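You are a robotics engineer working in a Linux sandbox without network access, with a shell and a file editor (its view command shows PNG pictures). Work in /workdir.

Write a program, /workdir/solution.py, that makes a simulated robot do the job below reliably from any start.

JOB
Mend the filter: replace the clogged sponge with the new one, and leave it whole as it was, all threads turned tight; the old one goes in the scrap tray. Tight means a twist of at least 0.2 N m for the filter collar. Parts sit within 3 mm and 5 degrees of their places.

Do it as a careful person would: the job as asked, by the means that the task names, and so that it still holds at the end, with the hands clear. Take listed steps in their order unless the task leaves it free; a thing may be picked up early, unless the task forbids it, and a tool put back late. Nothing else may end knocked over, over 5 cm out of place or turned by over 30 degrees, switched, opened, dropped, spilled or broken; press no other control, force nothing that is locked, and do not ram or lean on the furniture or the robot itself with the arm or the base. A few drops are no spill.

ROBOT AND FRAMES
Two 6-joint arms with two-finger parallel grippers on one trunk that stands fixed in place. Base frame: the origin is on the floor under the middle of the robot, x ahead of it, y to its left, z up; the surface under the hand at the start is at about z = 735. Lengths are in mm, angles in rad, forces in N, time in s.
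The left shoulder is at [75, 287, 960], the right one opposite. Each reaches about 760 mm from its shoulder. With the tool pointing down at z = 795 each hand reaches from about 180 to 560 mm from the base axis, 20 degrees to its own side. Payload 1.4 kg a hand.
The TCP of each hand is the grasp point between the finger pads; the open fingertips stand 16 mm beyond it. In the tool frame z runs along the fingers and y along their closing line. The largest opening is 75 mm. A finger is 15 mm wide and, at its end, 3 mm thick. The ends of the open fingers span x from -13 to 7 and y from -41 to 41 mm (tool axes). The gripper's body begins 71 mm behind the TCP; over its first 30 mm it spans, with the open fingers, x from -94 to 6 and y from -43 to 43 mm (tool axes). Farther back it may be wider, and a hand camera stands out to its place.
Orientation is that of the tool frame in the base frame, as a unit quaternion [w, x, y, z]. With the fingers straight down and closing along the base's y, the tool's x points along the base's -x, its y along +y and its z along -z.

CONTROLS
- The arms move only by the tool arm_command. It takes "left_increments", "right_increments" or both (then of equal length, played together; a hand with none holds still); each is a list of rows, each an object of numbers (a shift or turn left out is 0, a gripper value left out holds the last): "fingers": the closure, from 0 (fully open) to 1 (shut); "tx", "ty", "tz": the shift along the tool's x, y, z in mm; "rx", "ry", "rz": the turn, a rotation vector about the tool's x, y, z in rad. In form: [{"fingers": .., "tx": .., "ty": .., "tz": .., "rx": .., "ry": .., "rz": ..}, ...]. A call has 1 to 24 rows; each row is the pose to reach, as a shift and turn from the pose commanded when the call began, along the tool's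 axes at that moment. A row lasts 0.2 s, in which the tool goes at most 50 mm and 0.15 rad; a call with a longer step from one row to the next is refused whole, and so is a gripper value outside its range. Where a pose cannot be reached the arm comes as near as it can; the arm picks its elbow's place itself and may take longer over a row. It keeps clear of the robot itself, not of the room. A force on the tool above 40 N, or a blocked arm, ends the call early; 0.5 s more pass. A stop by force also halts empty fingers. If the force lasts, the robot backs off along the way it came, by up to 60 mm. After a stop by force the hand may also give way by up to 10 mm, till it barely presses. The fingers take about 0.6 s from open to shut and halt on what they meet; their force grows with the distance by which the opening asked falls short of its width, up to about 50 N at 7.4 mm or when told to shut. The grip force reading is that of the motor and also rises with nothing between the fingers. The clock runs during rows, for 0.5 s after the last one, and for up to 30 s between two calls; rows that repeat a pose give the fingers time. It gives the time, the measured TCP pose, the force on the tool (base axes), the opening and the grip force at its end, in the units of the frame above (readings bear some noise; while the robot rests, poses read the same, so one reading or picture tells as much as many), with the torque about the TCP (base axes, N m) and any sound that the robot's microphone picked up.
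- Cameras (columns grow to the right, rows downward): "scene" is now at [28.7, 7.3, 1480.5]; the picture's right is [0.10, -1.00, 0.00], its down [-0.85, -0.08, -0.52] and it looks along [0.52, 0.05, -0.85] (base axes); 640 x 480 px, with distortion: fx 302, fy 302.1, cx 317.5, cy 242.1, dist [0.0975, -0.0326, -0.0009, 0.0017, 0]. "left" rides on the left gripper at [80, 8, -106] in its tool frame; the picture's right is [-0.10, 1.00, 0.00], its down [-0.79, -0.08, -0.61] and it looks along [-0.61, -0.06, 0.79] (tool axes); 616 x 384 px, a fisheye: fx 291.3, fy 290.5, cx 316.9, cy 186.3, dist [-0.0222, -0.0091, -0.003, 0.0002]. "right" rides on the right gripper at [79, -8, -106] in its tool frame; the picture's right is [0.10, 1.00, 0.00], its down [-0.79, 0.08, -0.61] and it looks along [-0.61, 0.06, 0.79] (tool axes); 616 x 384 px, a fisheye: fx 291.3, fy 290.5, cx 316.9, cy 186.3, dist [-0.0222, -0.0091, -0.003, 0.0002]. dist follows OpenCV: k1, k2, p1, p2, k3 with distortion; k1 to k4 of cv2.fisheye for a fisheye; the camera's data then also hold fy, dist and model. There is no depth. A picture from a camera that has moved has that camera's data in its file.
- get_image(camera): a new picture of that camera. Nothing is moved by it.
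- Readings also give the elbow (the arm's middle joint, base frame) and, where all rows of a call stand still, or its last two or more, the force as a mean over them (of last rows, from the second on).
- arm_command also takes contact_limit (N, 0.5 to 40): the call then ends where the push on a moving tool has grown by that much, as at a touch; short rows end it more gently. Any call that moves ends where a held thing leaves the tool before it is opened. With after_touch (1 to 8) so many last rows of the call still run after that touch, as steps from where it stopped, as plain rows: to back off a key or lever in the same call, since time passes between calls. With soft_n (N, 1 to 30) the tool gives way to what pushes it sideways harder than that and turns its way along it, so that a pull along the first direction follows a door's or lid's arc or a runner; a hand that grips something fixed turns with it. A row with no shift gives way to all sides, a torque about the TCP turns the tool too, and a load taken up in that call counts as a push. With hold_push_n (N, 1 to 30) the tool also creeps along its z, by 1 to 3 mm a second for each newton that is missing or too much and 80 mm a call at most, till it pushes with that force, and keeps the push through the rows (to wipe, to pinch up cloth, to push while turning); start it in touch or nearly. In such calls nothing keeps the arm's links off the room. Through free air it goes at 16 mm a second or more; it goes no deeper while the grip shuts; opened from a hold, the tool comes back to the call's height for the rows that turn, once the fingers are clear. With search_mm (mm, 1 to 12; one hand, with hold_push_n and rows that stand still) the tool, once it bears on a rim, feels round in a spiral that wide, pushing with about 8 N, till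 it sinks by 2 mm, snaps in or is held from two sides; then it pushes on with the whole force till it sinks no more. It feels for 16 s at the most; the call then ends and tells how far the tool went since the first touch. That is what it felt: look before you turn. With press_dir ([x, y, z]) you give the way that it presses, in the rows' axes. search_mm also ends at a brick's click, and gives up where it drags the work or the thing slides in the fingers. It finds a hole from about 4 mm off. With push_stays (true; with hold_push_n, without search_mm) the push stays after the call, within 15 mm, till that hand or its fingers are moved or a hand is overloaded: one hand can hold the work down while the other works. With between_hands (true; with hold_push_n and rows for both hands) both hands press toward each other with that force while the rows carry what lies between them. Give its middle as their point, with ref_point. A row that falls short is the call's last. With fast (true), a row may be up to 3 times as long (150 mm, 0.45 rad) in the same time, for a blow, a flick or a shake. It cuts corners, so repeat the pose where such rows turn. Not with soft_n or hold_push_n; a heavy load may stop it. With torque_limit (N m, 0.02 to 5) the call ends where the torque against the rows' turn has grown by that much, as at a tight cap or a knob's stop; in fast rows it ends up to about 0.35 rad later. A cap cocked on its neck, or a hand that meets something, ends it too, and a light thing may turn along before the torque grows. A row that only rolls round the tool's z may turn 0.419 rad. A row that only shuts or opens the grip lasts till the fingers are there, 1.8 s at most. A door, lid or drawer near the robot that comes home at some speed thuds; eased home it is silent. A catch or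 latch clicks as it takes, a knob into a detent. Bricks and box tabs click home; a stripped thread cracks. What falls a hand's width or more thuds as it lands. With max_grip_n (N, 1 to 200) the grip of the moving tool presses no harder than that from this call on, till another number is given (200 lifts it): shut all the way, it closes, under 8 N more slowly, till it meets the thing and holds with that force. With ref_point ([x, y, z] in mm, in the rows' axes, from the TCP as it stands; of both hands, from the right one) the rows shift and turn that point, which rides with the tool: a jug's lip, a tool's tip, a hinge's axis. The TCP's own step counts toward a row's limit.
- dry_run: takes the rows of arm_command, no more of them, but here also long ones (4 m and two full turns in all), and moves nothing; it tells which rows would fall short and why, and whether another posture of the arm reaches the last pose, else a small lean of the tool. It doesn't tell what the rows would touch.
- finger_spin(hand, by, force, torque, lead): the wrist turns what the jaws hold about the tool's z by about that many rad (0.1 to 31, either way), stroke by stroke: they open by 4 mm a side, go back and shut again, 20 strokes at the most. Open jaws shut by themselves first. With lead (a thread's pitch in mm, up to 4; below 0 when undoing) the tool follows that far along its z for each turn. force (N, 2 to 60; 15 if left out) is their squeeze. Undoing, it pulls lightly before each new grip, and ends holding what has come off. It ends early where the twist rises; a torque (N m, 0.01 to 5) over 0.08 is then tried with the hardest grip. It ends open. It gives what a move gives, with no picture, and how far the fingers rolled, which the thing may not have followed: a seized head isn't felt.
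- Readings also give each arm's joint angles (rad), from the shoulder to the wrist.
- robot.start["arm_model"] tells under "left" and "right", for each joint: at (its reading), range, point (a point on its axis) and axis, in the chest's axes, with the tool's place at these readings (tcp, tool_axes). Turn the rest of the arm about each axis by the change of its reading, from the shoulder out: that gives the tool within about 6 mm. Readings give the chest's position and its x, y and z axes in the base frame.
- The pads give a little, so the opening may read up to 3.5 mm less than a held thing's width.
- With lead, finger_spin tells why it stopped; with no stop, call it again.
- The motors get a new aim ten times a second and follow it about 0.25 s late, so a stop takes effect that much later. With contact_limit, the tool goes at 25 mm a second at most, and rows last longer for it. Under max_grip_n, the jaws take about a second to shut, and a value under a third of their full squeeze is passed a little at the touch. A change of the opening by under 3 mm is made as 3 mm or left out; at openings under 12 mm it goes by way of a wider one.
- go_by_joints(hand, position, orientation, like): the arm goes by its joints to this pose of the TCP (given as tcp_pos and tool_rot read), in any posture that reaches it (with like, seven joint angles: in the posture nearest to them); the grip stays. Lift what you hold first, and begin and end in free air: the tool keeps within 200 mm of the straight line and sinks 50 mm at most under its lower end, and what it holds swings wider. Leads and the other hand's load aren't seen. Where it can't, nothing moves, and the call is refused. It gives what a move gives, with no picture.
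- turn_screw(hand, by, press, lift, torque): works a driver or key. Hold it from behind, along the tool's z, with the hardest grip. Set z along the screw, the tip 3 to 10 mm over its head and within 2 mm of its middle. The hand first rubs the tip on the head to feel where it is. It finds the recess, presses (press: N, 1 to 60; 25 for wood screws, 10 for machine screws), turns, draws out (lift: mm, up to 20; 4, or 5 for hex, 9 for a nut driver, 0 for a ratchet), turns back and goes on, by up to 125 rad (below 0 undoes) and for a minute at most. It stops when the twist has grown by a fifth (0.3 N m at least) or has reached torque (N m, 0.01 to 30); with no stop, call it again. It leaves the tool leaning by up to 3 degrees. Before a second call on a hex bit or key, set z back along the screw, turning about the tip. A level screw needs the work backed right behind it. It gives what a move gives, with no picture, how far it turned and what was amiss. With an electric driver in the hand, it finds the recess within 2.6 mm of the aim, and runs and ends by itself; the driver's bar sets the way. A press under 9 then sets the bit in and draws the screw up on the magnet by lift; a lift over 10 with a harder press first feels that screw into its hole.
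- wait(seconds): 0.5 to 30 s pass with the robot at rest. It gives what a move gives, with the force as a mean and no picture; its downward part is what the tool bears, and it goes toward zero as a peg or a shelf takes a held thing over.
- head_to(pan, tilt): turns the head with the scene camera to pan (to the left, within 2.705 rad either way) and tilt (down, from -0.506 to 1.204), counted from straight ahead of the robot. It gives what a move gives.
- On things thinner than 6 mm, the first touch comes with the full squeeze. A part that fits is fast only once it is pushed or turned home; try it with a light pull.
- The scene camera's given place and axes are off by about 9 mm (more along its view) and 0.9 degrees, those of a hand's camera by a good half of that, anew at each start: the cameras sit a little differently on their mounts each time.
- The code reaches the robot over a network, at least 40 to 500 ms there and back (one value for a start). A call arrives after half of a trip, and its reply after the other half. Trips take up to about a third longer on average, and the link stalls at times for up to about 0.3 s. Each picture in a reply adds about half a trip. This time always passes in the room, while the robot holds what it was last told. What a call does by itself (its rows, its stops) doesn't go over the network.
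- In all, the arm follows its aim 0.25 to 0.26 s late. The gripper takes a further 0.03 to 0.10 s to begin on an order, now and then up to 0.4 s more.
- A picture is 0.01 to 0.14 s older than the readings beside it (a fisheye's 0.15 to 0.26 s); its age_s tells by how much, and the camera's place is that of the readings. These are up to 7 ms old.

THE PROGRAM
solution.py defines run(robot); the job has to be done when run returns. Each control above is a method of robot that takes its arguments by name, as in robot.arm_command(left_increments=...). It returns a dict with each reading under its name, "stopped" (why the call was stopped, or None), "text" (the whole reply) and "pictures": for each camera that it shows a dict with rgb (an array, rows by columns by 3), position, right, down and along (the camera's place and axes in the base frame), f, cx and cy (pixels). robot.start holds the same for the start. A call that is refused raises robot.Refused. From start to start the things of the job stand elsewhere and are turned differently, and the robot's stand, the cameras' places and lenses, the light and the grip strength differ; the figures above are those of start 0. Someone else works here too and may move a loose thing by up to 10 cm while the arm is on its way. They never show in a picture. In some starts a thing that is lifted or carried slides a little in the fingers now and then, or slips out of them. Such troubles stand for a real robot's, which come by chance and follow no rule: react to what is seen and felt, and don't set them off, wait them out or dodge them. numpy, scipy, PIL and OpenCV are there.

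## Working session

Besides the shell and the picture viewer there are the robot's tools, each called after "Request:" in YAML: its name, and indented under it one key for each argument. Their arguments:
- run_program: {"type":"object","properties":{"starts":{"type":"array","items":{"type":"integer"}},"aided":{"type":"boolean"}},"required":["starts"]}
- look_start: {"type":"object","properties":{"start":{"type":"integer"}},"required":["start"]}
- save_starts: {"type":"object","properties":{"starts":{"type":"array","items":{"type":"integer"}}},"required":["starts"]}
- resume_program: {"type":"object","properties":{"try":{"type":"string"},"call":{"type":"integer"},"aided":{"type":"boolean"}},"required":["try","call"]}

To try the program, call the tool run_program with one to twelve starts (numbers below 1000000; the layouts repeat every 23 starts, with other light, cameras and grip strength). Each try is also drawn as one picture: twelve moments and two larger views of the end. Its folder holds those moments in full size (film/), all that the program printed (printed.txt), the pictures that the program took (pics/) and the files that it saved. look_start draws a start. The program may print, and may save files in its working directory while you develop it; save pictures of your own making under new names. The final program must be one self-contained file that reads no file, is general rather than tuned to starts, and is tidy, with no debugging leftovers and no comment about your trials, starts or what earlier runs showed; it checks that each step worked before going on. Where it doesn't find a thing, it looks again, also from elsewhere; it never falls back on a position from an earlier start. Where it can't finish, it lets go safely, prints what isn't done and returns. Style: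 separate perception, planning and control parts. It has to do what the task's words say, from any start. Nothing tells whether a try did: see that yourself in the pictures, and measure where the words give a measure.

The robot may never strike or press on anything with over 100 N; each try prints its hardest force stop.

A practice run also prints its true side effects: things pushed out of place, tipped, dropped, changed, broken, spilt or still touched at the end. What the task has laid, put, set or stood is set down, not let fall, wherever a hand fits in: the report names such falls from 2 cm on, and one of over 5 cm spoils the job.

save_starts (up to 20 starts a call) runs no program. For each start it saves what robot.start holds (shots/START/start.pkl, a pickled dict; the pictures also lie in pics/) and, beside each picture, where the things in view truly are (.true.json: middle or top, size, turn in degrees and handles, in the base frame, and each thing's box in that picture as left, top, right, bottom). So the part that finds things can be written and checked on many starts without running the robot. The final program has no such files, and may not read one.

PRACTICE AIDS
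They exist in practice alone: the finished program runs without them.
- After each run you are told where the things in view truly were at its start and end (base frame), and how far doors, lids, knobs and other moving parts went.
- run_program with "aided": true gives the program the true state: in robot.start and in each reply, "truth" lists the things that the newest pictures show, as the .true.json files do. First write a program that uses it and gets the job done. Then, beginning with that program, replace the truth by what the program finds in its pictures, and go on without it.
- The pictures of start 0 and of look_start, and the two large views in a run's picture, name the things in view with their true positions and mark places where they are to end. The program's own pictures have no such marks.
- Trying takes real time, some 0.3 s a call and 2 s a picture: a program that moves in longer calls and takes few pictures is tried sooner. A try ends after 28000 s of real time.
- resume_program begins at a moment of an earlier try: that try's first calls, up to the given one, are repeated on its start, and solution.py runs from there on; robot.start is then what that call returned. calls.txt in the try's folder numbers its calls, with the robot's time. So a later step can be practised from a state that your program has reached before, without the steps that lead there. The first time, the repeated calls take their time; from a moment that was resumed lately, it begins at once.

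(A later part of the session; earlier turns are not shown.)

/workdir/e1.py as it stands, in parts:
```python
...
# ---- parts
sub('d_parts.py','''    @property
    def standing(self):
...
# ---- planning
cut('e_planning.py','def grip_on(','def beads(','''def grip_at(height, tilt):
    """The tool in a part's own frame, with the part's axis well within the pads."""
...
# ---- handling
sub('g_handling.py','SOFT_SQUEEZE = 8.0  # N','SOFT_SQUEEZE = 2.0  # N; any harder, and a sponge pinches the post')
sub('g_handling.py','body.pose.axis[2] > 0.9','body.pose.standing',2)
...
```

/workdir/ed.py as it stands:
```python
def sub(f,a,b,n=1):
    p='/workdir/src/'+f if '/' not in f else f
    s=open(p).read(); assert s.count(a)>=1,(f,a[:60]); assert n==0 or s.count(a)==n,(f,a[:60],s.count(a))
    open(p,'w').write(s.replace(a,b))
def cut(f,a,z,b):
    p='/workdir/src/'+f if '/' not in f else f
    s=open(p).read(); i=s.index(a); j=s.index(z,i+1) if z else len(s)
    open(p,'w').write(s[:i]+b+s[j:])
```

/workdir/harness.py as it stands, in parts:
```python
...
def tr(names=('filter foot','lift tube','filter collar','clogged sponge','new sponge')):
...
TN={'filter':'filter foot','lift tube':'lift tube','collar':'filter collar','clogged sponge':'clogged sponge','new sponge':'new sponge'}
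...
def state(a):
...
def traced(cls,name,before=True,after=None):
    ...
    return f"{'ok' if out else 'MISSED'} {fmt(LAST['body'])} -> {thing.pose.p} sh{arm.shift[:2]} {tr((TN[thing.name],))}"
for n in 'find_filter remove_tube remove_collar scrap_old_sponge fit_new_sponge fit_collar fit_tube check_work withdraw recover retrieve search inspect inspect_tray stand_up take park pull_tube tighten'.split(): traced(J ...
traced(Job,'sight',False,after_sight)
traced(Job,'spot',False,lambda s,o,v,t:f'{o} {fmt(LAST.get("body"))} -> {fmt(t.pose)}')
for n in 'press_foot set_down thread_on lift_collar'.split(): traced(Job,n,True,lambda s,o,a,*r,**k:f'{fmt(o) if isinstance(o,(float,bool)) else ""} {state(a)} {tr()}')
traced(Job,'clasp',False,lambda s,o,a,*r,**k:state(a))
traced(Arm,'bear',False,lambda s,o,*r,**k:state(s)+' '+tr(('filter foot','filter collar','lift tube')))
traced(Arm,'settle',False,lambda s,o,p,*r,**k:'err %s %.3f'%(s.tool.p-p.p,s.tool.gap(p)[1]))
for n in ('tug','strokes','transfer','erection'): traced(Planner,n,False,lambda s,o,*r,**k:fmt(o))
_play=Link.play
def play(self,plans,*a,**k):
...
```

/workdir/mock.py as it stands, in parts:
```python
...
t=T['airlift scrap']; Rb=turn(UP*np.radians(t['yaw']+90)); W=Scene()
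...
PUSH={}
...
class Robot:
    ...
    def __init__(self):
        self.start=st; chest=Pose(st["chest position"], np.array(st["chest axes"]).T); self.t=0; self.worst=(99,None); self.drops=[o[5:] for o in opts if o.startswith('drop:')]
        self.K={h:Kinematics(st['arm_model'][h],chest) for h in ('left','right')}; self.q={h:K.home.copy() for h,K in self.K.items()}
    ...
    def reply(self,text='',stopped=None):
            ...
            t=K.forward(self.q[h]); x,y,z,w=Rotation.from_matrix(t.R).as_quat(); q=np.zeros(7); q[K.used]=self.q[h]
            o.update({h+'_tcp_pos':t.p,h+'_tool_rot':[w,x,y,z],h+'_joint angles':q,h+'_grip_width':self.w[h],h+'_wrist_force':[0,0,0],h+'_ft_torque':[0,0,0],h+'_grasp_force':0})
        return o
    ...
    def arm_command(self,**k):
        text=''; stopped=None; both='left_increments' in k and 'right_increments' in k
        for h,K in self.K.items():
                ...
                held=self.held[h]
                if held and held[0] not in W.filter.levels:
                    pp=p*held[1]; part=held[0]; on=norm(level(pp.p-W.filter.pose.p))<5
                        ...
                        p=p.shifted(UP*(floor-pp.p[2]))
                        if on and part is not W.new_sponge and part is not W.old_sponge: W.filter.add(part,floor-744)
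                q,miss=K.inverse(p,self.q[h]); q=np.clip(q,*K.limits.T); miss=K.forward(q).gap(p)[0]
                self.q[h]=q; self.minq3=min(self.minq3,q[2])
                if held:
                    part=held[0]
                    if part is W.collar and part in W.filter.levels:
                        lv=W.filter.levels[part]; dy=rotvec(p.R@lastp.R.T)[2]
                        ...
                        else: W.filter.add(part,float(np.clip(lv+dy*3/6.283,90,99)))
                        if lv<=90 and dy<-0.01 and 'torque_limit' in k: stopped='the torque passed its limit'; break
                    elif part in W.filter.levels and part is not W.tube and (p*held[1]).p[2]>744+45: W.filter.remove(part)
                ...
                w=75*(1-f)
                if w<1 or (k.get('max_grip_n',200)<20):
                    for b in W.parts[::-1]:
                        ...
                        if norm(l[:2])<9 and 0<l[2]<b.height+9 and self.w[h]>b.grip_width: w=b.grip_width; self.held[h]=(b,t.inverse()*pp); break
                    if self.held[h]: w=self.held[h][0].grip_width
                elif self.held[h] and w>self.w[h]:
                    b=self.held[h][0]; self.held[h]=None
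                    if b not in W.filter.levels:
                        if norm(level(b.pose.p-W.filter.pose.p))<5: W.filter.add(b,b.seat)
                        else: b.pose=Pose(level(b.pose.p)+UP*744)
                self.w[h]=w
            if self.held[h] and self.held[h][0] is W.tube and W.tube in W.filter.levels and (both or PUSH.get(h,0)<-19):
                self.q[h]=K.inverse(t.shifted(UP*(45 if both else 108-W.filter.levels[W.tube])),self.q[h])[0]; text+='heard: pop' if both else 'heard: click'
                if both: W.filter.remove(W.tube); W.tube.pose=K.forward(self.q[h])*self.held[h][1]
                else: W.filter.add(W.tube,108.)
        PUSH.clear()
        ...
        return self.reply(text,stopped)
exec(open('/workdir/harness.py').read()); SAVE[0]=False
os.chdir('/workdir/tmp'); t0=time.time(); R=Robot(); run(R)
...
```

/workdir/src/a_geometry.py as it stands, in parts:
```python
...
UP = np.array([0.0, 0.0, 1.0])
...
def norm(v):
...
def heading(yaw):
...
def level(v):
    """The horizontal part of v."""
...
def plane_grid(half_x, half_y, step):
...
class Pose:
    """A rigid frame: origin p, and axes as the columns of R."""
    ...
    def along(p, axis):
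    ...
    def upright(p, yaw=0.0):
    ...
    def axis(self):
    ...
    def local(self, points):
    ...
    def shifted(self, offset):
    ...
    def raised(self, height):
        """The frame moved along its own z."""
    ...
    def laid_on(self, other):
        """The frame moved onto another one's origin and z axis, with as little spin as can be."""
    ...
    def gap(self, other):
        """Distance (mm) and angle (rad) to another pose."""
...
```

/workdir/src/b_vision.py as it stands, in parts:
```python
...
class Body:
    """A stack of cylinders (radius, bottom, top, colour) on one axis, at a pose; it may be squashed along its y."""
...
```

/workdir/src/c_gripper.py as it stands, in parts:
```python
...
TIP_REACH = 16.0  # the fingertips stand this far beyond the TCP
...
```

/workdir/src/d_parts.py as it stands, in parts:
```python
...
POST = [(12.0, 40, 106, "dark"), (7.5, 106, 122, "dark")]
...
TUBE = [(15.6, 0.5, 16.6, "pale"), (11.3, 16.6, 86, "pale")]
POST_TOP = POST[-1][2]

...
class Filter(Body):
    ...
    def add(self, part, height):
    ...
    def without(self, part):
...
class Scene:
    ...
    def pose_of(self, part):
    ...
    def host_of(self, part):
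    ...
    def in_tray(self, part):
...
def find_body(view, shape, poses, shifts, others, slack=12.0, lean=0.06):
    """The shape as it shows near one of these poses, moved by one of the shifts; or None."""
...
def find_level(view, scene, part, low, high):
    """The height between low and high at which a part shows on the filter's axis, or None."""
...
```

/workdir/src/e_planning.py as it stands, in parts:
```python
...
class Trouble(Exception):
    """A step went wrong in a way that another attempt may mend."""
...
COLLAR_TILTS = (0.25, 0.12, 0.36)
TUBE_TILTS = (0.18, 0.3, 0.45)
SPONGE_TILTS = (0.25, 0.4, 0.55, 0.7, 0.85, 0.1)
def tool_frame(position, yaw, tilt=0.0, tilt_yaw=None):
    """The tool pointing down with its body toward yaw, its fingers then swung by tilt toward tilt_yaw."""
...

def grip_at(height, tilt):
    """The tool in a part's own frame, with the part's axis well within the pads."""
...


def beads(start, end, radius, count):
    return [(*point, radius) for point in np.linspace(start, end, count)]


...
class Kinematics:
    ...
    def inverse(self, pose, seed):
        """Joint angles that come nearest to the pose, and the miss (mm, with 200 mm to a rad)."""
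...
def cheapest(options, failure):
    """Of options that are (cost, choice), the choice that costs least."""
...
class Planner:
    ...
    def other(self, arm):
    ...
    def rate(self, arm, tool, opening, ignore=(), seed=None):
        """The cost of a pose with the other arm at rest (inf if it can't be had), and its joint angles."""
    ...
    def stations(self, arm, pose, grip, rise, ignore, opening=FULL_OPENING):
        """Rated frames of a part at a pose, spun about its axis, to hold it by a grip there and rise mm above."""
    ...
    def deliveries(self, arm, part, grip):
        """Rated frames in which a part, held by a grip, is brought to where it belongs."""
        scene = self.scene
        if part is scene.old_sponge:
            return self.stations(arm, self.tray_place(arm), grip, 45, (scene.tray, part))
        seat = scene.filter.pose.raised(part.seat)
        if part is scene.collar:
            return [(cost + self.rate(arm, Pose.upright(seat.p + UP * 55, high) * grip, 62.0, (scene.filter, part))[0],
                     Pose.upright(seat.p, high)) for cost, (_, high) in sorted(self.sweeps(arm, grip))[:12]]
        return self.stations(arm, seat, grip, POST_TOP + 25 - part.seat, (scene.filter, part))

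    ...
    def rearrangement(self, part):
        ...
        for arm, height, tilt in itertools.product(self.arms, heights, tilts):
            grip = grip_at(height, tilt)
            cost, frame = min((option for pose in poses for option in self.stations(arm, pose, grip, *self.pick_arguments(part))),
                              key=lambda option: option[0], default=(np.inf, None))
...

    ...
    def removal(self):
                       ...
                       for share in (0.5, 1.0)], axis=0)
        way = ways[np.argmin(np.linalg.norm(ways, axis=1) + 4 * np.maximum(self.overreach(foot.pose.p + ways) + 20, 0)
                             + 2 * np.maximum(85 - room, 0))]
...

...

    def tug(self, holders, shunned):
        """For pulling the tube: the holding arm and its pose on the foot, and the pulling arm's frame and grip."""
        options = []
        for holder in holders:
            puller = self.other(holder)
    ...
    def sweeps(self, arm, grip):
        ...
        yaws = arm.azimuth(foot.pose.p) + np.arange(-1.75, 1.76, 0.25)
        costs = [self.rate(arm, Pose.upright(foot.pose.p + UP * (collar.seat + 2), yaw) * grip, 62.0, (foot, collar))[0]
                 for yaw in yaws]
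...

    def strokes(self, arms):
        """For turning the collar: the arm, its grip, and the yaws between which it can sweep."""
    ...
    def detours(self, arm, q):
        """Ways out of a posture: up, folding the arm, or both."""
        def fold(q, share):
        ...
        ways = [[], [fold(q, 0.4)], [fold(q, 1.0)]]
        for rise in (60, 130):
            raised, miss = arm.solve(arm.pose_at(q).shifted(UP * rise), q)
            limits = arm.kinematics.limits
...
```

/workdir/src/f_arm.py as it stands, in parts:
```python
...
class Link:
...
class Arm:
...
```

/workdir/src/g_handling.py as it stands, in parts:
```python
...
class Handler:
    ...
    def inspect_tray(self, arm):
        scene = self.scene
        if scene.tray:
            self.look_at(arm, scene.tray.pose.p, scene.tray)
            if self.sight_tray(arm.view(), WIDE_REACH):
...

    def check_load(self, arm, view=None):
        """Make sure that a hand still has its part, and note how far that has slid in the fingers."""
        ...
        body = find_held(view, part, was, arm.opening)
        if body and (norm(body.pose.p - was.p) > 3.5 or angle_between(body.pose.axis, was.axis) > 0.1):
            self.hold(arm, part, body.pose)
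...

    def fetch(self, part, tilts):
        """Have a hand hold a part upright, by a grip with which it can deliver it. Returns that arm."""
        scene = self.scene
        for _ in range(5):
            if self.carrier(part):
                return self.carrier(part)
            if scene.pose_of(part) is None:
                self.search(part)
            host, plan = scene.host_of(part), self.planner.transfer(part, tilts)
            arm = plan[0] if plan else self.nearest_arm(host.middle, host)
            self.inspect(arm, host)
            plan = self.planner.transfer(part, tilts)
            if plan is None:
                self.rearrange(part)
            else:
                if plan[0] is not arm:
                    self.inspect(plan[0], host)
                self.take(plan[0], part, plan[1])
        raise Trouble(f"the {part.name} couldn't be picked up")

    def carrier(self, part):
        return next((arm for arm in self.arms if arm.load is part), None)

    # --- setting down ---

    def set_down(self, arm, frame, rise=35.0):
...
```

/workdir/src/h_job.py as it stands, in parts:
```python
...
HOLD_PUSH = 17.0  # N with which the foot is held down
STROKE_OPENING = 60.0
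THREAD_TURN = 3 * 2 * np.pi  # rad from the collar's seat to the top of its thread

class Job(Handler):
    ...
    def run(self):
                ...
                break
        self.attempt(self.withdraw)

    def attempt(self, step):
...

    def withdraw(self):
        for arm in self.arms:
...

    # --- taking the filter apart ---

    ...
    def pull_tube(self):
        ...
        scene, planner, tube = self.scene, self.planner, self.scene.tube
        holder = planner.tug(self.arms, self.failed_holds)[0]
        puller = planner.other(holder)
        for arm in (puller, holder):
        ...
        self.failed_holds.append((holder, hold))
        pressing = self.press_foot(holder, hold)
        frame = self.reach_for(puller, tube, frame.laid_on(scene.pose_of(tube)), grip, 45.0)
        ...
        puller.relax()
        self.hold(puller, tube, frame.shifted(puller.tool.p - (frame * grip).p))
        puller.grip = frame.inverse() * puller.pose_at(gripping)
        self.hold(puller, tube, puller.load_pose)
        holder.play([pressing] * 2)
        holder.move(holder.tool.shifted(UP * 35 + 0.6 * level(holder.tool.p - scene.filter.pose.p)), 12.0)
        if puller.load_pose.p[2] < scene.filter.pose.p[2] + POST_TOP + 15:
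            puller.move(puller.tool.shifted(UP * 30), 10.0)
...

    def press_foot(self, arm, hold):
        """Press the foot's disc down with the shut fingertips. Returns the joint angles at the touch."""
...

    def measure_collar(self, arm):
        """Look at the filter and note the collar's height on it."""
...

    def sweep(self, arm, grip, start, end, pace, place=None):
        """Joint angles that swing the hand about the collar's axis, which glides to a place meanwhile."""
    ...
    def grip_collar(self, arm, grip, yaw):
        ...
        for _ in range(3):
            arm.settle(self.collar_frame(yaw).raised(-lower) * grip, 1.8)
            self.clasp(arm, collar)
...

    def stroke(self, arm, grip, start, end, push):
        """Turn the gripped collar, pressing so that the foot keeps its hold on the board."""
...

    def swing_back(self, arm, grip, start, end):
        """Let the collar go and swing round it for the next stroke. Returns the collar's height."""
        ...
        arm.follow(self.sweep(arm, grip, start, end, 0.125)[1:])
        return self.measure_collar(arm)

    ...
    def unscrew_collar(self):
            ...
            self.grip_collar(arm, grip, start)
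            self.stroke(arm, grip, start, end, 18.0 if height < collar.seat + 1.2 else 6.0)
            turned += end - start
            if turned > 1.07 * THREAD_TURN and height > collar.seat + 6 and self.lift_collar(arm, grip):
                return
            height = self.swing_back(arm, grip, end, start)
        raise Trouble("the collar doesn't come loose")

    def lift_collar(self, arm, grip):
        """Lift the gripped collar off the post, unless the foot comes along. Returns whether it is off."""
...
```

```bash
cd /workdir && cat > e2.py <<'E'
from ed import *
cut('e_planning.py','def grip_at(','def beads(','''def grip_at(height, tilt, inset=3.5):
    """The tool in a part's own frame; the inset puts the part's axis well within the pads."""
    return tool_frame((-inset, 0, height), 0.0, tilt)


''')
sub('e_planning.py','''            grip = grip_at(height, tilt)
            cost, frame = min(''','''            grip = grip_at(height, tilt, 2.0 if pose.standing else np.sign(tilt) * max(18 - part.shape[-1][0], 0))
            cost, frame = min(''')
cut('e_planning.py','''            return [(cost + self.rate(arm, Pose.upright(seat.p + UP * 55''','''        return self.stations(arm, seat, grip, POST_TOP + 25''','''            return [(cost, Pose.upright(seat.p, high)) for cost, (_, high) in self.sweeps(arm, grip)]
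''')
cut('e_planning.py','''        costs = [self.rate(arm, Pose.upright(foot.pose.p + UP * (collar.seat + 2)''','    def strokes(','''        down, up = ([self.rate(arm, Pose.upright(foot.pose.p + UP * height, yaw) * grip, 62.0, (foot, collar))[0] for yaw in yaws]
                    for height in (collar.seat + 2, POST_TOP + 22))
        return [(max(down[first:last + 1]) + 0.2 * (up[first] + up[last]) + 16 / (yaws[last] - yaws[first]), (yaws[first], yaws[last]))
                for first, last in itertools.combinations(range(len(yaws)), 2) if last - first >= 5]

''')
cut('g_handling.py','    def fetch(','    def carrier(','''    def fetch(self, part, tilts):
        """Have a hand hold a part so that it can deliver it. Returns that arm and the frame to deliver it in."""
        scene = self.scene
        for _ in range(7):
            arm = self.carrier(part)
            if arm:
                cost, frame = min(self.planner.deliveries(arm, part, arm.grip), key=lambda option: option[0], default=(np.inf, None))
                if np.isfinite(cost):
                    return arm, frame
                self.park(arm)
            if scene.pose_of(part) is None:
                self.search(part)
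            host, plan = scene.host_of(part), self.planner.transfer(part, tilts)
            arm = plan[0] if plan else self.nearest_arm(host.middle, host)
            self.inspect(arm, host)
            plan = self.planner.transfer(part, tilts)
            if plan is None:
                self.rearrange(part)
                continue
            if plan[0] is not arm:
                self.inspect(plan[0], host)
            self.take(plan[0], part, plan[1])
        raise Trouble(f"the {part.name} couldn't be picked up")

''')
cut('h_job.py','    def carrier(','    def withdraw(','')
cut('h_job.py','    def withdraw(','    # --- taking the filter apart','''    def free_hands(self):
        for arm in self.arms:
            if arm.load:
                self.park(arm)

    def withdraw(self):
        for arm in self.arms if self.scene.board else ():
            self.rest(arm)

    def ready_filter(self):
        """Bring the filter nearer if it stands too far off to be worked on."""
        foot = self.scene.filter
        if self.planner.overreach(foot.pose.p) <= 0:
            return
        self.free_hands()
        self.inspect(self.planner.removal()[0], foot)
        arm, grip, frame, way = self.planner.removal()
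        height, width = foot.handle
        self.make_way(arm)
        self.reach_for(arm, foot, frame, grip, width + 30)
        self.clasp(arm, foot, width)
        down = arm.tool
        for offset, pace in ((UP * 16, 5.0), (UP * 16 + way, 7.0), (way - UP * 2, 3.0)):
            arm.move(down.shifted(offset), pace)
        arm.relax()
        arm.set_fingers(width + 30)
        foot.pose = foot.pose.shifted(level(arm.tool.p - down.p))
        arm.move(arm.tool.shifted(UP * (foot.height - height + TIP_REACH + 22)), 12.0)
        self.resight(arm, foot, 24.0, touched=True)

''')
sub('h_job.py','''        self.attempt(self.withdraw)
''','''        self.attempt(self.free_hands)
        self.attempt(self.withdraw)
''')
sub('h_job.py','''        holder = planner.tug(self.arms, self.failed_holds)[0]
''','''        self.inspect(self.nearest_arm(scene.filter.middle, scene.filter), scene.filter)
        self.ready_filter()
        holder = planner.tug(self.arms, self.failed_holds)[0]
''')
cut('h_job.py','''        self.hold(puller, tube, frame.shifted(puller.tool.p''','''        holder.play([pressing] * 2)''','''        self.hold(puller, tube, puller.tool * puller.pose_at(gripping).inverse() * frame)
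''')
cut('h_job.py','''        if puller.load_pose.p[2] < scene.filter.pose.p[2] + POST_TOP + 15:''','    def press_foot(','''        self.clear_post(puller)

''')
sub('h_job.py','''* grip, 1.8)''','''* grip, 1.8, 4.0)''')
cut('h_job.py','    def stroke(','    def swing_back(','''    def stroke(self, arm, grip, start, end, push, limit=np.inf):
        """Turn the gripped collar, pressing so that the foot keeps its hold on the board.

        With a limit (N m), the twist is read on the way, and the stroke ends once it has twice been over it.
        Returns whether that happened.
        """
        here = (arm.tool * grip.inverse()).p
        back = level(self.home - here)
        path = self.sweep(arm, grip, start, end, 0.11, here + back * min(1.0, 8 / (norm(back) + 1e-9)))
        rows, over = (len(path) if np.isinf(limit) else 8), 0
        for first in range(0, len(path) - 2, rows):
            arm.bear(path[first:first + rows + 1], -UP * push)
            over += arm.torque[2] > limit
            if over == 2:
                break
        arm.relax()
        return over == 2

''')
sub('h_job.py','''        scene = self.scene
        arm = self.planner.strokes(self.arms)[0]
''','''        scene = self.scene
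        self.ready_filter()
        arm = self.planner.strokes(self.arms)[0]
''')
cut('h_job.py','    def lift_collar(',None,'''    def lifts_foot(self, arm, part, grip):
        """Lift a gripped part a little, and see whether the foot comes along. If so, set it down again."""
        foot, down = self.scene.filter, arm.tool
        foot.pose = Pose(level((down * grip.inverse()).p) + UP * foot.pose.p[2])
        arm.move(down.shifted(UP * 13), 4.0)
        rest, held = foot.without(part), Body(part.shape, arm.tool * grip.inverse())
        body = find_body(arm.view(), rest.shape, [rest.pose, rest.pose.raised(10)], plane_grid(6, 6, 3.0), [held], 5.0)
        if body and body.pose.p[2] - foot.pose.p[2] < 0.5 * (arm.tool.p[2] - down.p[2]):
            return False
        arm.move(down, 3.0)
        return True

    def scrap_old_sponge(self):
        scene, sponge = self.scene, self.scene.old_sponge
        if not scene.in_tray(sponge):
            if not self.carrier(sponge):
                self.ready_filter()
                self.inspect_tray(self.nearest_arm(scene.tray.pose.p, scene.tray) if scene.tray else None)
            arm, frame = self.fetch(sponge, SPONGE_TILTS)
            self.set_down(arm, frame, 45.0)
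            self.resight(arm, sponge, 24.0, touched=True)
        arm = self.nearest_arm(sponge.middle, scene.tray)
        if not self.sight_tray(self.inspect(arm, sponge), 30.0):
            self.inspect_tray(arm)
        if not scene.in_tray(sponge):
            raise Trouble("the clogged sponge isn't in the scrap tray")

    # --- putting it together ---

    def thread_on(self, arm, frame, rim, goal):
        """Lower the carried part over the post, past the height of a rim that it may catch on, towards a goal."""
        foot = self.scene.filter

        def at(height, aside=0.0):
            return frame.laid_on(foot.pose.raised(height)).shifted(aside) * arm.grip

        self.make_way(arm)
        for _ in range(3):
            was = foot.pose
            self.travel_to(arm, at(POST_TOP + 30))
            self.check_load(arm, self.resight(arm, foot, 24.0))
            if foot.pose.gap(was)[0] < 15:
                break
        for _ in range(3):
            arm.settle(at(POST_TOP + 5), 0.8)
            self.check_load(arm, self.resight(arm, foot, 6.0, touched=True), 0.0)
            if norm(level(arm.load_pose.p - foot.pose.p)) < 1.0:
                break
        for radius in (0.0, 2.5, 4.0):
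            if radius:
                turns = np.linspace(0, 1, 19)
                arm.follow(arm.trace(at(rim - 7, radius * np.sin(np.pi * share) ** 0.5 * heading(14 * share)) for share in turns))
            else:
                arm.move(at(max(rim - 10, goal)), 2.5)
            self.check_load(arm, None, 0.0)
            if self.load_height(arm) < rim - 3.5:
                break
        else:
            raise Trouble(f"the {arm.load.name} catches on the post")
        if goal < rim - 10:
            arm.move(at(goal), 4.0)
            self.check_load(arm, None, 0.0)

    def load_height(self, arm):
        return float(self.scene.filter.pose.local(arm.load_pose.p)[2])

    def measure(self, arm, part):
        """Look at the filter and note a part's height on it."""
        scene = self.scene
        view = self.resight(arm, scene.filter, 15.0, touched=True)
        height = find_level(view, scene, part, part.seat - 3, POST_TOP + 4)
        if height is None:
            raise Trouble(f"the {part.name} doesn't show on the post")
        scene.filter.add(part, height)
        return height

    def fit_new_sponge(self):
        scene, sponge = self.scene, self.scene.new_sponge
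        if scene.filter.levels.get(sponge, np.inf) > sponge.seat + 5:
            self.ready_filter()
            arm, frame = self.fetch(sponge, SPONGE_TILTS)
            self.thread_on(arm, frame, NECK_TOP, sponge.seat - 5)
            height = self.load_height(arm)
            arm.relax()
            self.let_go(arm)
            scene.filter.add(sponge, max(height, sponge.seat))
            arm.move(arm.tool.shifted(UP * 75), 12.0)
            if self.measure(arm, sponge) > sponge.seat + 5:
                raise Trouble("the new sponge doesn't go down the post")
        scene.filter.add(sponge, sponge.seat)

    def fit_collar(self):
        scene, collar = self.scene, self.scene.collar
        if collar in scene.filter.levels:
            arm, grip, start, end = self.come_to_collar(clockwise=True)
        else:
            self.ready_filter()
            arm, frame = self.fetch(collar, COLLAR_TILTS)
            end, start = cheapest(self.planner.sweeps(arm, arm.grip), "no hand can turn the collar")
            self.thread_on(arm, frame, NECK_TOP, THREAD_TOP - 4)
            self.home, grip = scene.filter.pose.p, arm.grip
            scene.filter.add(collar, THREAD_TOP)
            self.stroke(arm, grip, start, end, 5.0, 9.0)
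            self.swing_back(arm, grip, end, start)
            grip = grip_at(collar.grip_height, np.arcsin(grip.axis[0]))
        self.screw_down(arm, grip, start, end)
        arm.move(arm.tool.shifted(UP * 30), 12.0)

    def screw_down(self, arm, grip, start, end):
        """Turn the collar down till it is on its seat and resists with more than the twist that is asked."""
        collar, seated = self.scene.collar, 0
        for _ in range(12):
            self.grip_collar(arm, grip, start)
            resists = self.stroke(arm, grip, start, end, TURN_PUSH + 3 * seated, TIGHT)
            height = self.swing_back(arm, grip, end, start)
            if resists and height < collar.seat + 3.5:
                return self.scene.filter.add(collar, collar.seat)
            seated = min(seated + (height < collar.seat + 1.5), 3)
        raise Trouble("the collar doesn't come tight")

    def fit_tube(self):
        scene, tube = self.scene, self.scene.tube
        self.ready_filter()
        arm, frame = self.fetch(tube, TUBE_TILTS)
        self.thread_on(arm, frame, POST_TOP, POST_TOP - 10)
        home = arm.trace([arm.tool.shifted(UP * (tube.seat + 3 - self.load_height(arm)))])
        self.link.sounds = ""
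        for push in (8, 14, 20, 26, 32):
            arm.bear(home * 3, -UP * push)
            if "click" in self.link.sounds:
                break
        arm.relax()
        self.check_load(arm, None, 0.0)
        fast = self.lifts_foot(arm, tube, arm.grip)
        if not fast:
            raise Trouble("the lift tube doesn't hold")
        arm.relax()
        self.let_go(arm, 50.0)
        scene.filter.add(tube, tube.seat)
        arm.move(arm.tool.shifted(UP * 55), 12.0)
        if self.measure(arm, tube) > tube.seat + 4:
            raise Trouble("the lift tube isn't home")


def run(robot):
    Job(Link(robot)).run()
''')
cut('h_job.py','    def measure_collar(','    def sweep(','')
sub('h_job.py','self.measure_collar(arm)','self.measure(arm, scene.collar)',2)
sub('h_job.py','''            if turned > 1.07 * THREAD_TURN and height > collar.seat + 6 and self.lift_collar(arm, grip):
                return
''','''            if turned > 1.07 * THREAD_TURN and height > collar.seat + 6 and not self.lifts_foot(arm, collar, grip):
                self.hold(arm, collar, arm.tool * grip.inverse())
                return self.clear_post(arm)
''')
sub('h_job.py','18.0 if height < collar.seat + 1.2 else 6.0','TURN_PUSH if height < collar.seat + 1.2 else 6.0')
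sub('h_job.py','''STROKE_OPENING = 60.0
''','''TURN_PUSH = 18.0  # N with which the collar is pressed, so that the foot doesn't turn along
TIGHT = 0.33  # N m, as read with the wrist's own friction
STROKE_OPENING = 60.0
THREAD_TOP = 99.0  # the collar's height where its thread begins
''')
sub('d_parts.py','POST_TOP = POST[-1][2]','NECK_TOP, POST_TOP = (high for _, _, high, _ in POST)')
sub('g_handling.py','def check_load(self, arm, view=None):','def check_load(self, arm, view=None, doubt=3.5):')
sub('g_handling.py','> 3.5 or angle','> doubt or angle')
sub('g_handling.py','''        if scene.tray:
            self.look_at(arm, scene.tray.pose.p, scene.tray)''','''        if arm and scene.tray:
            self.look_at(arm, scene.tray.pose.p, scene.tray)''')
sub('/workdir/harness.py',"stand_up take park pull_tube tighten","rearrange take park pull_tube screw_down free_hands")
sub('/workdir/harness.py',"thread_on lift_collar","thread_on lifts_foot")
sub('/workdir/harness.py',"'erection')","'rearrangement','removal')")
sub('/workdir/harness.py',"traced(Job,'clasp'","traced(Job,'load_height',False,lambda s,o,a:'%.1f '%o+state(a)+' '+tr(('filter foot',TN[a.load.name])))\ntraced(Job,'clasp'")
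E
./py e2.py && for s in 0 1; do ./py mock.py $s 2>&1 | tail -5 & done; wait
```

```text
Gave up because the fingers missed the filter. Not done: put the clogged sponge in the scrap tray; put the new sponge on; screw the collar on tight; push the lift tube home.
1 sim 404s cpu 33s calls 222 troubles 4 worst (0, 'filter', 'right', 34) q3 0.52 {'clogged sponge': 40.0} tray None
Gave up because the collar doesn't come tight. Not done: screw the collar on tight; push the lift tube home.
0 sim 1993s cpu 43s calls 941 troubles 4 worst (0, 'filter', 'right', 19) q3 0.95 {'new sponge': 40.0, 'collar': 90.0} tray [ 0.1 -0. ]
```

```bash
cd /workdir && cat > e1.py <<'E'
from ed import *
M='/workdir/mock.py'
sub(M,"h+'_ft_torque':[0,0,0]","h+'_ft_torque':[0,0,self.tz]")
sub(M,"self.t=0;","self.t=0; self.tz=0;")
sub(M,"text=''; stopped=None;","text=''; stopped=None; self.tz=0;")
sub(M,"if lv<=90 and dy<-0.01 and 'torque_limit' in k: stopped='the torque passed its limit'; break","if lv<=90 and dy<-0.01: self.tz=0.4")
sub(M,"""                if held:
                    part=held[0]
""","""                if held and not both and (held[0] is W.filter or W.filter.levels.get(held[0],200)<{W.tube:109,W.collar:98}.get(held[0],0)):
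                    fp=(p*held[1]).p-UP*W.filter.levels.get(held[0],0); W.filter.pose=Pose(level(fp)+UP*(fp[2] if fp[2]>750 else 744))
                if held and held[0] is not W.filter:
                    part=held[0]
""")
sub(M,"if held and held[0] not in W.filter.levels:","if held and held[0] not in W.filter.levels and held[0] is not W.filter:")
sub(M,"                    if self.held[h]: w=self.held[h][0].grip_width\n","""                    l=W.filter.pose.local(t.p)
                    if not self.held[h] and norm(l[:2])<9 and 100<l[2]<120: self.held[h]=(W.filter,t.inverse()*W.filter.pose); W.filter.grip_width=21.
                    if self.held[h]: w=self.held[h][0].grip_width
""")
sub(M,"                    if b not in W.filter.levels:\n","                    if b not in W.filter.levels and b is not W.filter:\n")
sub(M,"else: b.pose=Pose(level(b.pose.p)+UP*744)","elif b.pose.axis[2]>0.5: b.pose=Pose(level(b.pose.p)+UP*744)\n                        elif b.pose.axis[2]<-0.5: b.pose=Pose(level(b.middle)+UP*744)")
sub(M,"if w<1 or (k.get('max_grip_n',200)<20):","if (w<1 or (k.get('max_grip_n',200)<20)) and not self.held[h]:")
sub(M,"                elif self.held[h] and w>self.w[h]:","                elif self.held[h] and w<=self.w[h]: w=self.w[h]\n                elif self.held[h] and w>self.w[h]:")
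sub(M,"self.held[h][1]\n                else: W.filter.add(W.tube,108.)","self.held[h][1]\n                else: W.filter.add(W.tube,108.)")
E
./py e1.py; for s in 0 1; do ./py mock.py $s 2>&1 | tail -5 & done; wait; grep -E "removal|TROUBLE|^\[[0-9]+ [0-9]+s\] [a-z_]+\(\)" tmp/mock1.txt | cut -c1-200 | head -30
```

```text
Gave up because the lift tube catches on the post. Not done: push the lift tube home.
1 sim 661s cpu 32s calls 343 troubles 5 worst (0, 'filter', 'right', 34) q3 0.52 {'new sponge': 40.0, 'collar': 90.0, 'lift tube': 120} tray [-0.  -0.1]
Gave up because the lift tube is nowhere in sight. Not done: push the lift tube home.
0 sim 648s cpu 35s calls 329 troubles 4 worst (0, 'filter', 'left', 288) q3 0.66 {'new sponge': 40.0, 'collar': 90.0, 'lift tube': 120} tray [ 0.1 -0.1]
[0 0s] find_filter()
[5 13s] remove_tube()
[7 18s]   = removal() (left, [ -3.5   0.  180. ]/[30.4  0. ], [496.  22. 744.]/[0. 0.], [-50.2  29.5  -0. ])
[9 19s]   = removal() (left, [ -3.5   0.  180. ]/[30.4  0. ], [496.  22. 744.]/[0. 0.], [-50.2  29.5  -0. ])
[55 100s] remove_collar()
[128 260s] scrap_old_sponge()
[150 293s] fit_new_sponge()
[173 332s] fit_collar()
[262 519s] fit_tube()
[282 555s]   TROUBLE in thread_on : the lift tube catches on the post
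[282 555s] recover()
[284 558s] fit_tube()
[294 576s]   TROUBLE in thread_on : the lift tube catches on the post
[294 576s] recover()
[296 578s] fit_tube()
[306 596s]   TROUBLE in thread_on : the lift tube catches on the post
[306 596s] recover()
[308 599s] fit_tube()
[318 616s]   TROUBLE in thread_on : the lift tube catches on the post
[318 616s] recover()
[320 619s] fit_tube()
[330 637s]   TROUBLE in thread_on : the lift tube catches on the post
[330 637s] free_hands()
[338 652s]   TROUBLE in park : the lift tube isn't where it was
[338 652s] recover()
[341 657s] free_hands()
[341 657s] withdraw()
```

```bash
cd /workdir && cat > e1.py <<'E'
from ed import *
cut('h_job.py','''        self.inspect(self.nearest_arm(scene.filter.middle, scene.filter), scene.filter)
        self.ready_filter()''','''        pressing = self.press_foot''','''        nearest = self.nearest_arm(scene.filter.middle, scene.filter)
        self.inspect(nearest, scene.filter)
        self.ready_filter()
        self.inspect(planner.other(nearest), scene.filter)
        holder, hold, frame, grip = planner.tug(self.failed_holds)
        puller = planner.other(holder)
        self.failed_holds.append((holder, hold))
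        self.make_way(holder)
''')
sub('e_planning.py','def tug(self, holders, shunned):','def tug(self, shunned):')
sub('e_planning.py','for holder in holders:','for holder in self.arms:')
sub('e_planning.py','self.overreach(foot.pose.p + ways) + 20','self.overreach(foot.pose.p + ways) + 14')
sub('h_job.py','''            raise Trouble(f"the {arm.load.name} catches on the post")
''','''            if arm.load is not self.scene.tube:
                raise Trouble(f"the {arm.load.name} catches on the post")
''')
E
./py e1.py; (for s in 0 2 4 6 8 10 12 14 16 18 20 22; do ./py mock.py $s 2>&1 | tail -2; done > tmp/a.txt) & (for s in 1 3 5 7 9 11 13 15 17 19 21; do ./py mock.py $s 2>&1 | tail -2; done > tmp/b.txt); wait; cat tmp/a.txt tmp/b.txt | cut -c1-200
```

```text
Gave up because a pose was out of reach. Not done: push the lift tube home.
0 sim 583s cpu 23s calls 297 troubles 5 worst (0, 'filter', 'right', 17) q3 0.60 {'new sponge': 40.0, 'collar': 90.0, 'lift tube': 108.0} tray [ 0.1 -0.1]
Gave up because a pose was out of reach. Not done: push the lift tube home.
2 sim 711s cpu 38s calls 373 troubles 5 worst (0, 'filter', 'left', 19) q3 0.89 {'new sponge': 40.0, 'collar': 90.0, 'lift tube': 108.0} tray [-0.1 -0.1]
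Gave up because a pose was out of reach. Not done: push the lift tube home.
4 sim 710s cpu 34s calls 372 troubles 5 worst (-1, 'filter', 'left', 17) q3 0.68 {'new sponge': 40.0, 'collar': 90.0, 'lift tube': 108.0} tray [0.1 0. ]
Gave up because the filter isn't where it was. Not done: push the lift tube home.
6 sim 724s cpu 37s calls 378 troubles 5 worst (2, 'Box[60. 60. 11.]', 'left', 140) q3 0.77 {'new sponge': 40.0, 'collar': 90.0, 'lift tube': 108.0} tray [ 0.2 -0.3]
Gave up because the filter isn't where it was. Not done: push the lift tube home.
8 sim 664s cpu 35s calls 348 troubles 5 worst (-4, 'filter', 'right', 302) q3 0.70 {'new sponge': 40.0, 'collar': 90.0, 'lift tube': 108.0} tray [-0.  -0.1]
Gave up because the filter isn't where it was. Not done: push the lift tube home.
10 sim 691s cpu 39s calls 356 troubles 5 worst (-1, 'filter', 'left', 304) q3 0.80 {'new sponge': 40.0, 'collar': 90.0, 'lift tube': 108.0} tray [-0.  0.]
Gave up because the lift tube is nowhere in sight. Not done: push the lift tube home.
12 sim 627s cpu 35s calls 319 troubles 4 worst (-4, 'arm', 'left', 31) q3 0.63 {'new sponge': 40.0, 'collar': 90.0, 'lift tube': 108.0} tray [ 0.1 -0. ]
Gave up because a pose was out of reach. Not done: push the lift tube home.
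14 sim 711s cpu 38s calls 372 troubles 5 worst (-1, 'filter', 'left', 17) q3 0.60 {'new sponge': 40.0, 'collar': 90.0, 'lift tube': 108.0} tray [0.1 0. ]
Gave up because the filter isn't where it was. Not done: push the lift tube home.
16 sim 685s cpu 37s calls 355 troubles 5 worst (-5, 'arm', 'left', 30) q3 0.44 {'new sponge': 40.0, 'collar': 90.0, 'lift tube': 108.0} tray [ 0.1 -0. ]
Gave up because a pose was out of reach. Not done: push the lift tube home.
18 sim 610s cpu 28s calls 320 troubles 5 worst (0, 'filter', 'right', 17) q3 0.53 {'new sponge': 40.0, 'collar': 90.0, 'lift tube': 108.0} tray [ 0.  -0.1]
Gave up because the lift tube is nowhere in sight. Not done: push the lift tube home.
20 sim 641s cpu 33s calls 322 troubles 4 worst (-3, 'filter', 'left', 307) q3 0.59 {'new sponge': 40.0, 'collar': 90.0, 'lift tube': 108.0} tray [ 0.1 -0.1]
Gave up because the filter isn't where it was. Not done: push the lift tube home.
22 sim 671s cpu 38s calls 353 troubles 5 worst (2, 'Box[60. 60. 11.]', 'left', 128) q3 0.54 {'new sponge': 40.0, 'collar': 90.0, 'lift tube': 108.0} tray [-0.1 -0.1]
Gave up because the filter isn't where it was. Not done: push the lift tube home.
1 sim 701s cpu 41s calls 368 troubles 5 worst (0, 'filter', 'right', 32) q3 0.24 {'new sponge': 40.0, 'collar': 90.0, 'lift tube': 108.0} tray [-0.  -0.1]
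Gave up because a pose was out of reach. Not done: push the lift tube home.
3 sim 699s cpu 34s calls 359 troubles 6 worst (0, 'filter', 'left', 17) q3 0.60 {'new sponge': 40.0, 'collar': 90.0, 'lift tube': 108.0} tray [ 0.1 -0. ]
Gave up because a pose was out of reach. Not done: push the lift tube home.
5 sim 635s cpu 26s calls 346 troubles 4 worst (2, 'Box[60. 60. 11.]', 'right', 139) q3 1.07 {'new sponge': 40.0, 'collar': 90.0, 'lift tube': 108.0} tray [ 0.2 -0.3]
Gave up because the filter isn't where it was. Not done: push the lift tube home.
7 sim 678s cpu 34s calls 352 troubles 5 worst (0, 'filter', 'right', 17) q3 0.62 {'new sponge': 40.0, 'collar': 90.0, 'lift tube': 108.0} tray [ 0.  -0.1]
Gave up because the filter isn't where it was. Not done: push the lift tube home.
9 sim 693s cpu 39s calls 357 troubles 5 worst (2, 'Box[60. 60. 11.]', 'left', 128) q3 0.48 {'new sponge': 40.0, 'collar': 90.0, 'lift tube': 108.0} tray [-0.  -0.1]
Gave up because the lift tube is nowhere in sight. Not done: push the lift tube home.
11 sim 649s cpu 38s calls 337 troubles 4 worst (0, 'filter', 'right', 17) q3 0.59 {'new sponge': 40.0, 'collar': 90.0, 'lift tube': 108.0} tray [-12.6  -5.8]
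Gave up because a pose was out of reach. Not done: push the lift tube home.
13 sim 577s cpu 27s calls 297 troubles 5 worst (0, 'filter', 'left', 17) q3 0.60 {'new sponge': 40.0, 'collar': 90.0, 'lift tube': 108.0} tray [-0.1 -0.1]
Gave up because the filter isn't where it was. Not done: push the lift tube home.
15 sim 672s cpu 33s calls 350 troubles 5 worst (0, 'filter', 'right', 17) q3 0.79 {'new sponge': 40.0, 'collar': 90.0, 'lift tube': 108.0} tray [ 0.1 -0. ]
Gave up because the filter isn't where it was. Not done: push the lift tube home.
17 sim 692s cpu 37s calls 359 troubles 5 worst (0, 'filter', 'left', 19) q3 0.87 {'new sponge': 40.0, 'collar': 90.0, 'lift tube': 108.0} tray [-0. -0.]
Gave up because the filter isn't where it was. Not done: push the lift tube home.
19 sim 708s cpu 41s calls 369 troubles 5 worst (0, 'filter', 'right', 33) q3 0.25 {'new sponge': 40.0, 'collar': 90.0, 'lift tube': 108.0} tray [ 0.1 -0.1]
Gave up because the filter isn't where it was. Not done: push the lift tube home.
21 sim 707s cpu 40s calls 371 troubles 5 worst (0, 'filter', 'left', 17) q3 0.58 {'new sponge': 40.0, 'collar': 90.0, 'lift tube': 108.0} tray [-0.1 -0. ]
```

```bash
cd /workdir && awk '/fit_tube/{f=1} f' tmp/mock0.txt | cut -c1-200 | head -40; awk -F'[][ ]' '$2>=10 && $2<=36' tmp/mock16.txt | cut -c1-200
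```

```text
[245 498s] fit_tube()
[245 498s]  = transfer(lift tube, (0.18, 0.30, 0.45)) (left, [-3.5  0.  72. ]/[10.3  0. ])
[245 498s]  inspect(left, lift tube)
[247 502s]   = sight(left, lift tube, 135.00) ok Body([383.  206.8 744. ]/[0. 0.] m0.80 q0.80) -> [383.  206.8 744. ] sh[ 0.1 -0. ] 
[247 502s]  = transfer(lift tube, (0.18, 0.30, 0.45)) (left, [-3.5  0.  72. ]/[10.3  0. ])
[247 502s]  take(left, lift tube, [-3.5  0.  72. ]/[10.3  0. ])
[249 505s]   = sight(left, lift tube, 24.00, False, View) ok Body([383.  206.8 744. ]/[0. 0.] m0.80 q0.80) -> [383.  206.8 744. ] sh[ 0.1 -0. ] 
[251 509s]   = settle([379.6 207.7 816. ]/[ 9.9 -2.8], 1.50) err [-0. -0. -0.] 0.000
[252 509s]   = sight(left, lift tube, 6.00) ok Body([383.  206.8 744. ]/[0. 0.] m0.80 q0.80) -> [383.  206.8 744. ] sh[ 0.1 -0. ] 
[253 510s]   = clasp(left, lift tube) l [379.6 207.7 816. ] F[0 0 0] T[0 0 0] w20.0 g0
[255 513s]   held lift tube w 20.0 q0.80 [ 0.  0. -0.]/[-0. -0.]  
[255 513s]  thread_on(left, [432.9  51.  852. ]/[0. 0.], 122, 112)
[257 517s]   = sight(left, filter, 24.00, False, View) ok Body([432.9  51.  744. ]/[0. 0.] m0.80 q0.80) -> [432.9  51.  744. ] sh[ 0.1 -0. ] 
[257 517s]   held lift tube w 20.0 q0.80 [ 0.  0. -0.]/[-0. -0.]  
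[258 519s]   = settle([430.   52.9 943. ]/[ 8.5 -5.7], 0.80) err [ 0. -0.  0.] 0.000
[259 520s]   = sight(left, filter, 6.00, True, View) ok Body([432.9  51.  744. ]/[0. 0.] m0.80 q0.80) -> [432.9  51.  744. ] sh[ 0.1 -0. ] 
[259 520s]   held lift tube w 20.0 q0.80 [0. 0. 0.]/[ 0. -0.]  
[261 523s]   held lift tube w 20.0 q0.80 [-0.  -0.   7.7]/[ 0. -0.]  
[261 523s]   = load_height(left) 120.0 l [430.   52.9 928.3] F[0 0 0] T[0 0 0] w20.0 g0 
[263 528s]   held lift tube w 20.0 q0.80 [-0.1  0.   4.7]/[ 0. -0.]  
[263 528s]   = load_height(left) 120.0 l [430.   52.9 923.5] F[0 0 0] T[0 0 0] w20.0 g0 
[265 533s]   held lift tube w 20.0 q0.80 [-0.   0.   4.7]/[ 0. -0.]  
[265 533s]   = load_height(left) 120.0 l [430.   52.9 918.8] F[0 0 0] T[0 0 0] w20.0 g0 
[265 533s]  = thread_on  l [430.   52.9 918.8] F[0 0 0] T[0 0 0] w20.0 g0 
[265 533s]  = load_height(left) 120.0 l [430.   52.9 918.8] F[0 0 0] T[0 0 0] w20.0 g0 
[266 535s]  = bear(list, [-0. -0. -8.]) l [430.   52.9 910. ] F[0 0 0] T[0 0 0] w20.0 g0 
[267 536s]  = bear(list, [ -0.  -0. -14.]) l [430.   52.9 910. ] F[0 0 0] T[0 0 0] w20.0 g0 
[268 538s]  TEXT ['heard: click']
[268 538s]  = bear(list, [ -0.  -0. -20.]) l [430.   52.9 898. ] F[0 0 0] T[0 0 0] w20.0 g0 
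[270 539s]  held lift tube w 20.0 q0.80 [ 0.2 -0.   8.6]/[ 0. -0.]  
[270 539s]  lifts_foot(left, lift tube, [-3.7  0.  46.2]/[10.4  0. ])
[272 542s]  = lifts_foot False l [430.1  52.9 911.7] F[0 0 0] T[0 0 0] w20.0 g0 
[272 542s]  TROUBLE in fit_tube : the lift tube doesn't hold
[272 542s] recover()
[274 545s] fit_tube()
[274 545s]  thread_on(left, [433.1  50.8 852. ]/[0. 0.], 122, 112)
[276 546s]   = sight(left, filter, 24.00, False, View) ok Body([433.1  50.8 762.4]/[0. 0.] m0.80 q0.80) -> [433.1  50.8 762.2] sh[-0.1  0.1] 
[276 546s]   held lift tube w 20.0 q0.80 [ -0.    0.  -25.5]/[0. 0.]  
[278 549s]   = sight(left, filter, 24.00, False, View) MISSED None -> [433.1  50.8 762.2] sh[-0.1  0.1] 
[278 549s]   = sight(left, filter, 135.00, False, View) ok Body([433.1  50.9 806.3]/[0. 0.] m0.80 q0.80) -> [433.1  50.8 806.2] sh[-0.2  0.1] 
[10 25s]    = sight(left, filter, 135.00) ok Body([401. -38. 744.]/[0. 0.] m0.80 q0.80) -> [401. -38. 744.] sh[-0.  0.] 
[10 25s]   = tug(list) (left, [-54.7  -6.5  23.1]/[35.8  4.3], [401. -38. 852.]/[0. 0.], [-3.5  0.  72. ]/[10.3  0. ])
[10 25s]   press_foot(left, [-54.7  -6.5  23.1]/[35.8  4.3])
[12 28s]    = sight(left, filter, 30.00, False, View) ok Body([401. -38. 744.]/[0. 0.] m0.80 q0.80) -> [401. -38. 744.] sh[-0.  0.] 
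[14 30s]    = sight(left, filter, 20.00, False, View) ok Body([401. -38. 744.]/[0. 0.] m0.80 q0.80) -> [401. -38. 744.] sh[-0.  0.] 
[15 32s]    = settle([344.3 -44.8 787.1]/[35.8  4.3], 1.50) err [-0.   0.3 -0.2] 0.001
[16 33s]    = sight(left, filter) ok Body([401. -38. 744.]/[0. 0.] m0.80 q0.80) -> [401. -38. 744.] sh[-0.  0.] 
[18 37s]   = press_foot  l [346.4 -44.6 765.4] F[0 0 0] T[0 0 0] w0.0 g0 
[20 41s]   = sight(right, filter, 24.00, False, View) ok Body([401. -38. 744.]/[0. 0.] m0.80 q0.80) -> [401. -38. 744.] sh[-0. -0.] 
[22 46s]   = settle([399.3 -41.  924. ]/[5.1 8.9], 1.50) err [ 0.  -0.2 -0.3] 0.001
[23 46s]   = sight(right, filter, 6.00) ok Body([401. -38. 744.]/[0. 0.] m0.80 q0.80) -> [401. -38. 744.] sh[-0. -0.] 
[24 47s]   = clasp(right, lift tube) r [399.3 -41.2 923.7] F[0 0 0] T[0 0 0] w20.0 g0
[25 50s]   TEXT ['heard: pop']
[25 50s]   two r [399.3 -41.2 969. ] F[0 0 0] T[0 0 0] w20.0 g0 l [346.4 -44.6 765.4] F[0 0 0] T[0 0 0] w0.0 g0 
[29 55s]   held lift tube w 20.0 q0.80 [0.  0.1 0. ]/[0. 0.]  
[29 55s]  park(right)
[31 62s]   set_down(right, [246.9   4.2 744. ]/[0. 0.])
[33 66s]    held lift tube w 20.0 q0.80 [0.  0.1 0. ]/[0. 0.]  
```

```bash
cd /workdir && cat > e1.py <<'E'
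from ed import *
M='/workdir/mock.py'
sub(M,"if on and part is not W.new_sponge and part is not W.old_sponge:","if on and part is W.collar:")
sub(M,"and W.tube in W.filter.levels and (both or PUSH.get(h,0)<-19):","and (both if W.tube in W.filter.levels else PUSH.get(h,0)<-19):")
sub(M,"108-W.filter.levels[W.tube]","852-W.tube.pose.p[2]")
sub(M,"else: W.filter.add(W.tube,108.)","else: W.filter.add(W.tube,108.); self.cmd[h]=self.cmd[h]")
sub('e_planning.py','''        """Ways out of a posture: up, folding the arm, or both."""''','''        """Ways out of a posture: up or to the arm's own side, folding the arm, or both."""''')
sub('e_planning.py','''        for rise in (60, 130):
            raised, miss = arm.solve(arm.pose_at(q).shifted(UP * rise), q)''','''        for shift in ((0, 0, 60), (0, 0, 130), (0, 110 * arm.side, 15)):
            raised, miss = arm.solve(arm.pose_at(q).shifted(shift), q)''')
E
./py e1.py; (for s in 0 12 16; do ./py mock.py $s 2>&1 | tail -2; done > tmp/a.txt) & (for s in 1 19 9; do ./py mock.py $s 2>&1 | tail -2; done > tmp/b.txt); wait; cat tmp/a.txt tmp/b.txt | cut -c1-200
```

```text
0 sim 552s cpu 25s calls 279 troubles 0 worst (0, 'filter', 'right', 17) q3 0.74 {'new sponge': 40.0, 'collar': 90.0, 'lift tube': 108.0} tray [ 0.1 -0.1]
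12 sim 558s cpu 25s calls 281 troubles 0 worst (0, 'filter', 'left', 18) q3 0.92 {'new sponge': 40.0, 'collar': 90.0, 'lift tube': 108.0} tray [ 0.1 -0. ]
16 sim 548s cpu 23s calls 280 troubles 0 worst (2, 'Box[60. 60. 11.]', 'left', 129) q3 0.90 {'new sponge': 40.0, 'collar': 90.0, 'lift tube': 108.0} tray [ 0.1 -0. ]
1 sim 571s cpu 31s calls 294 troubles 0 worst (0, 'filter', 'right', 32) q3 0.86 {'new sponge': 40.0, 'collar': 90.0, 'lift tube': 108.0} tray [-0.  -0.1]
19 sim 579s cpu 29s calls 296 troubles 0 worst (0, 'filter', 'right', 33) q3 0.85 {'new sponge': 40.0, 'collar': 90.0, 'lift tube': 108.0} tray [ 0.1 -0.1]
9 sim 554s cpu 21s calls 281 troubles 0 worst (2, 'Box[60. 60. 11.]', 'left', 128) q3 0.89 {'new sponge': 40.0, 'collar': 90.0, 'lift tube': 108.0} tray [-0.  -0.1]
```

```bash
cd /workdir && echo "ATTEMPTS=3" > x1.py && ./py build.py dev x1.py
```

```text
dev 2306 lines
```

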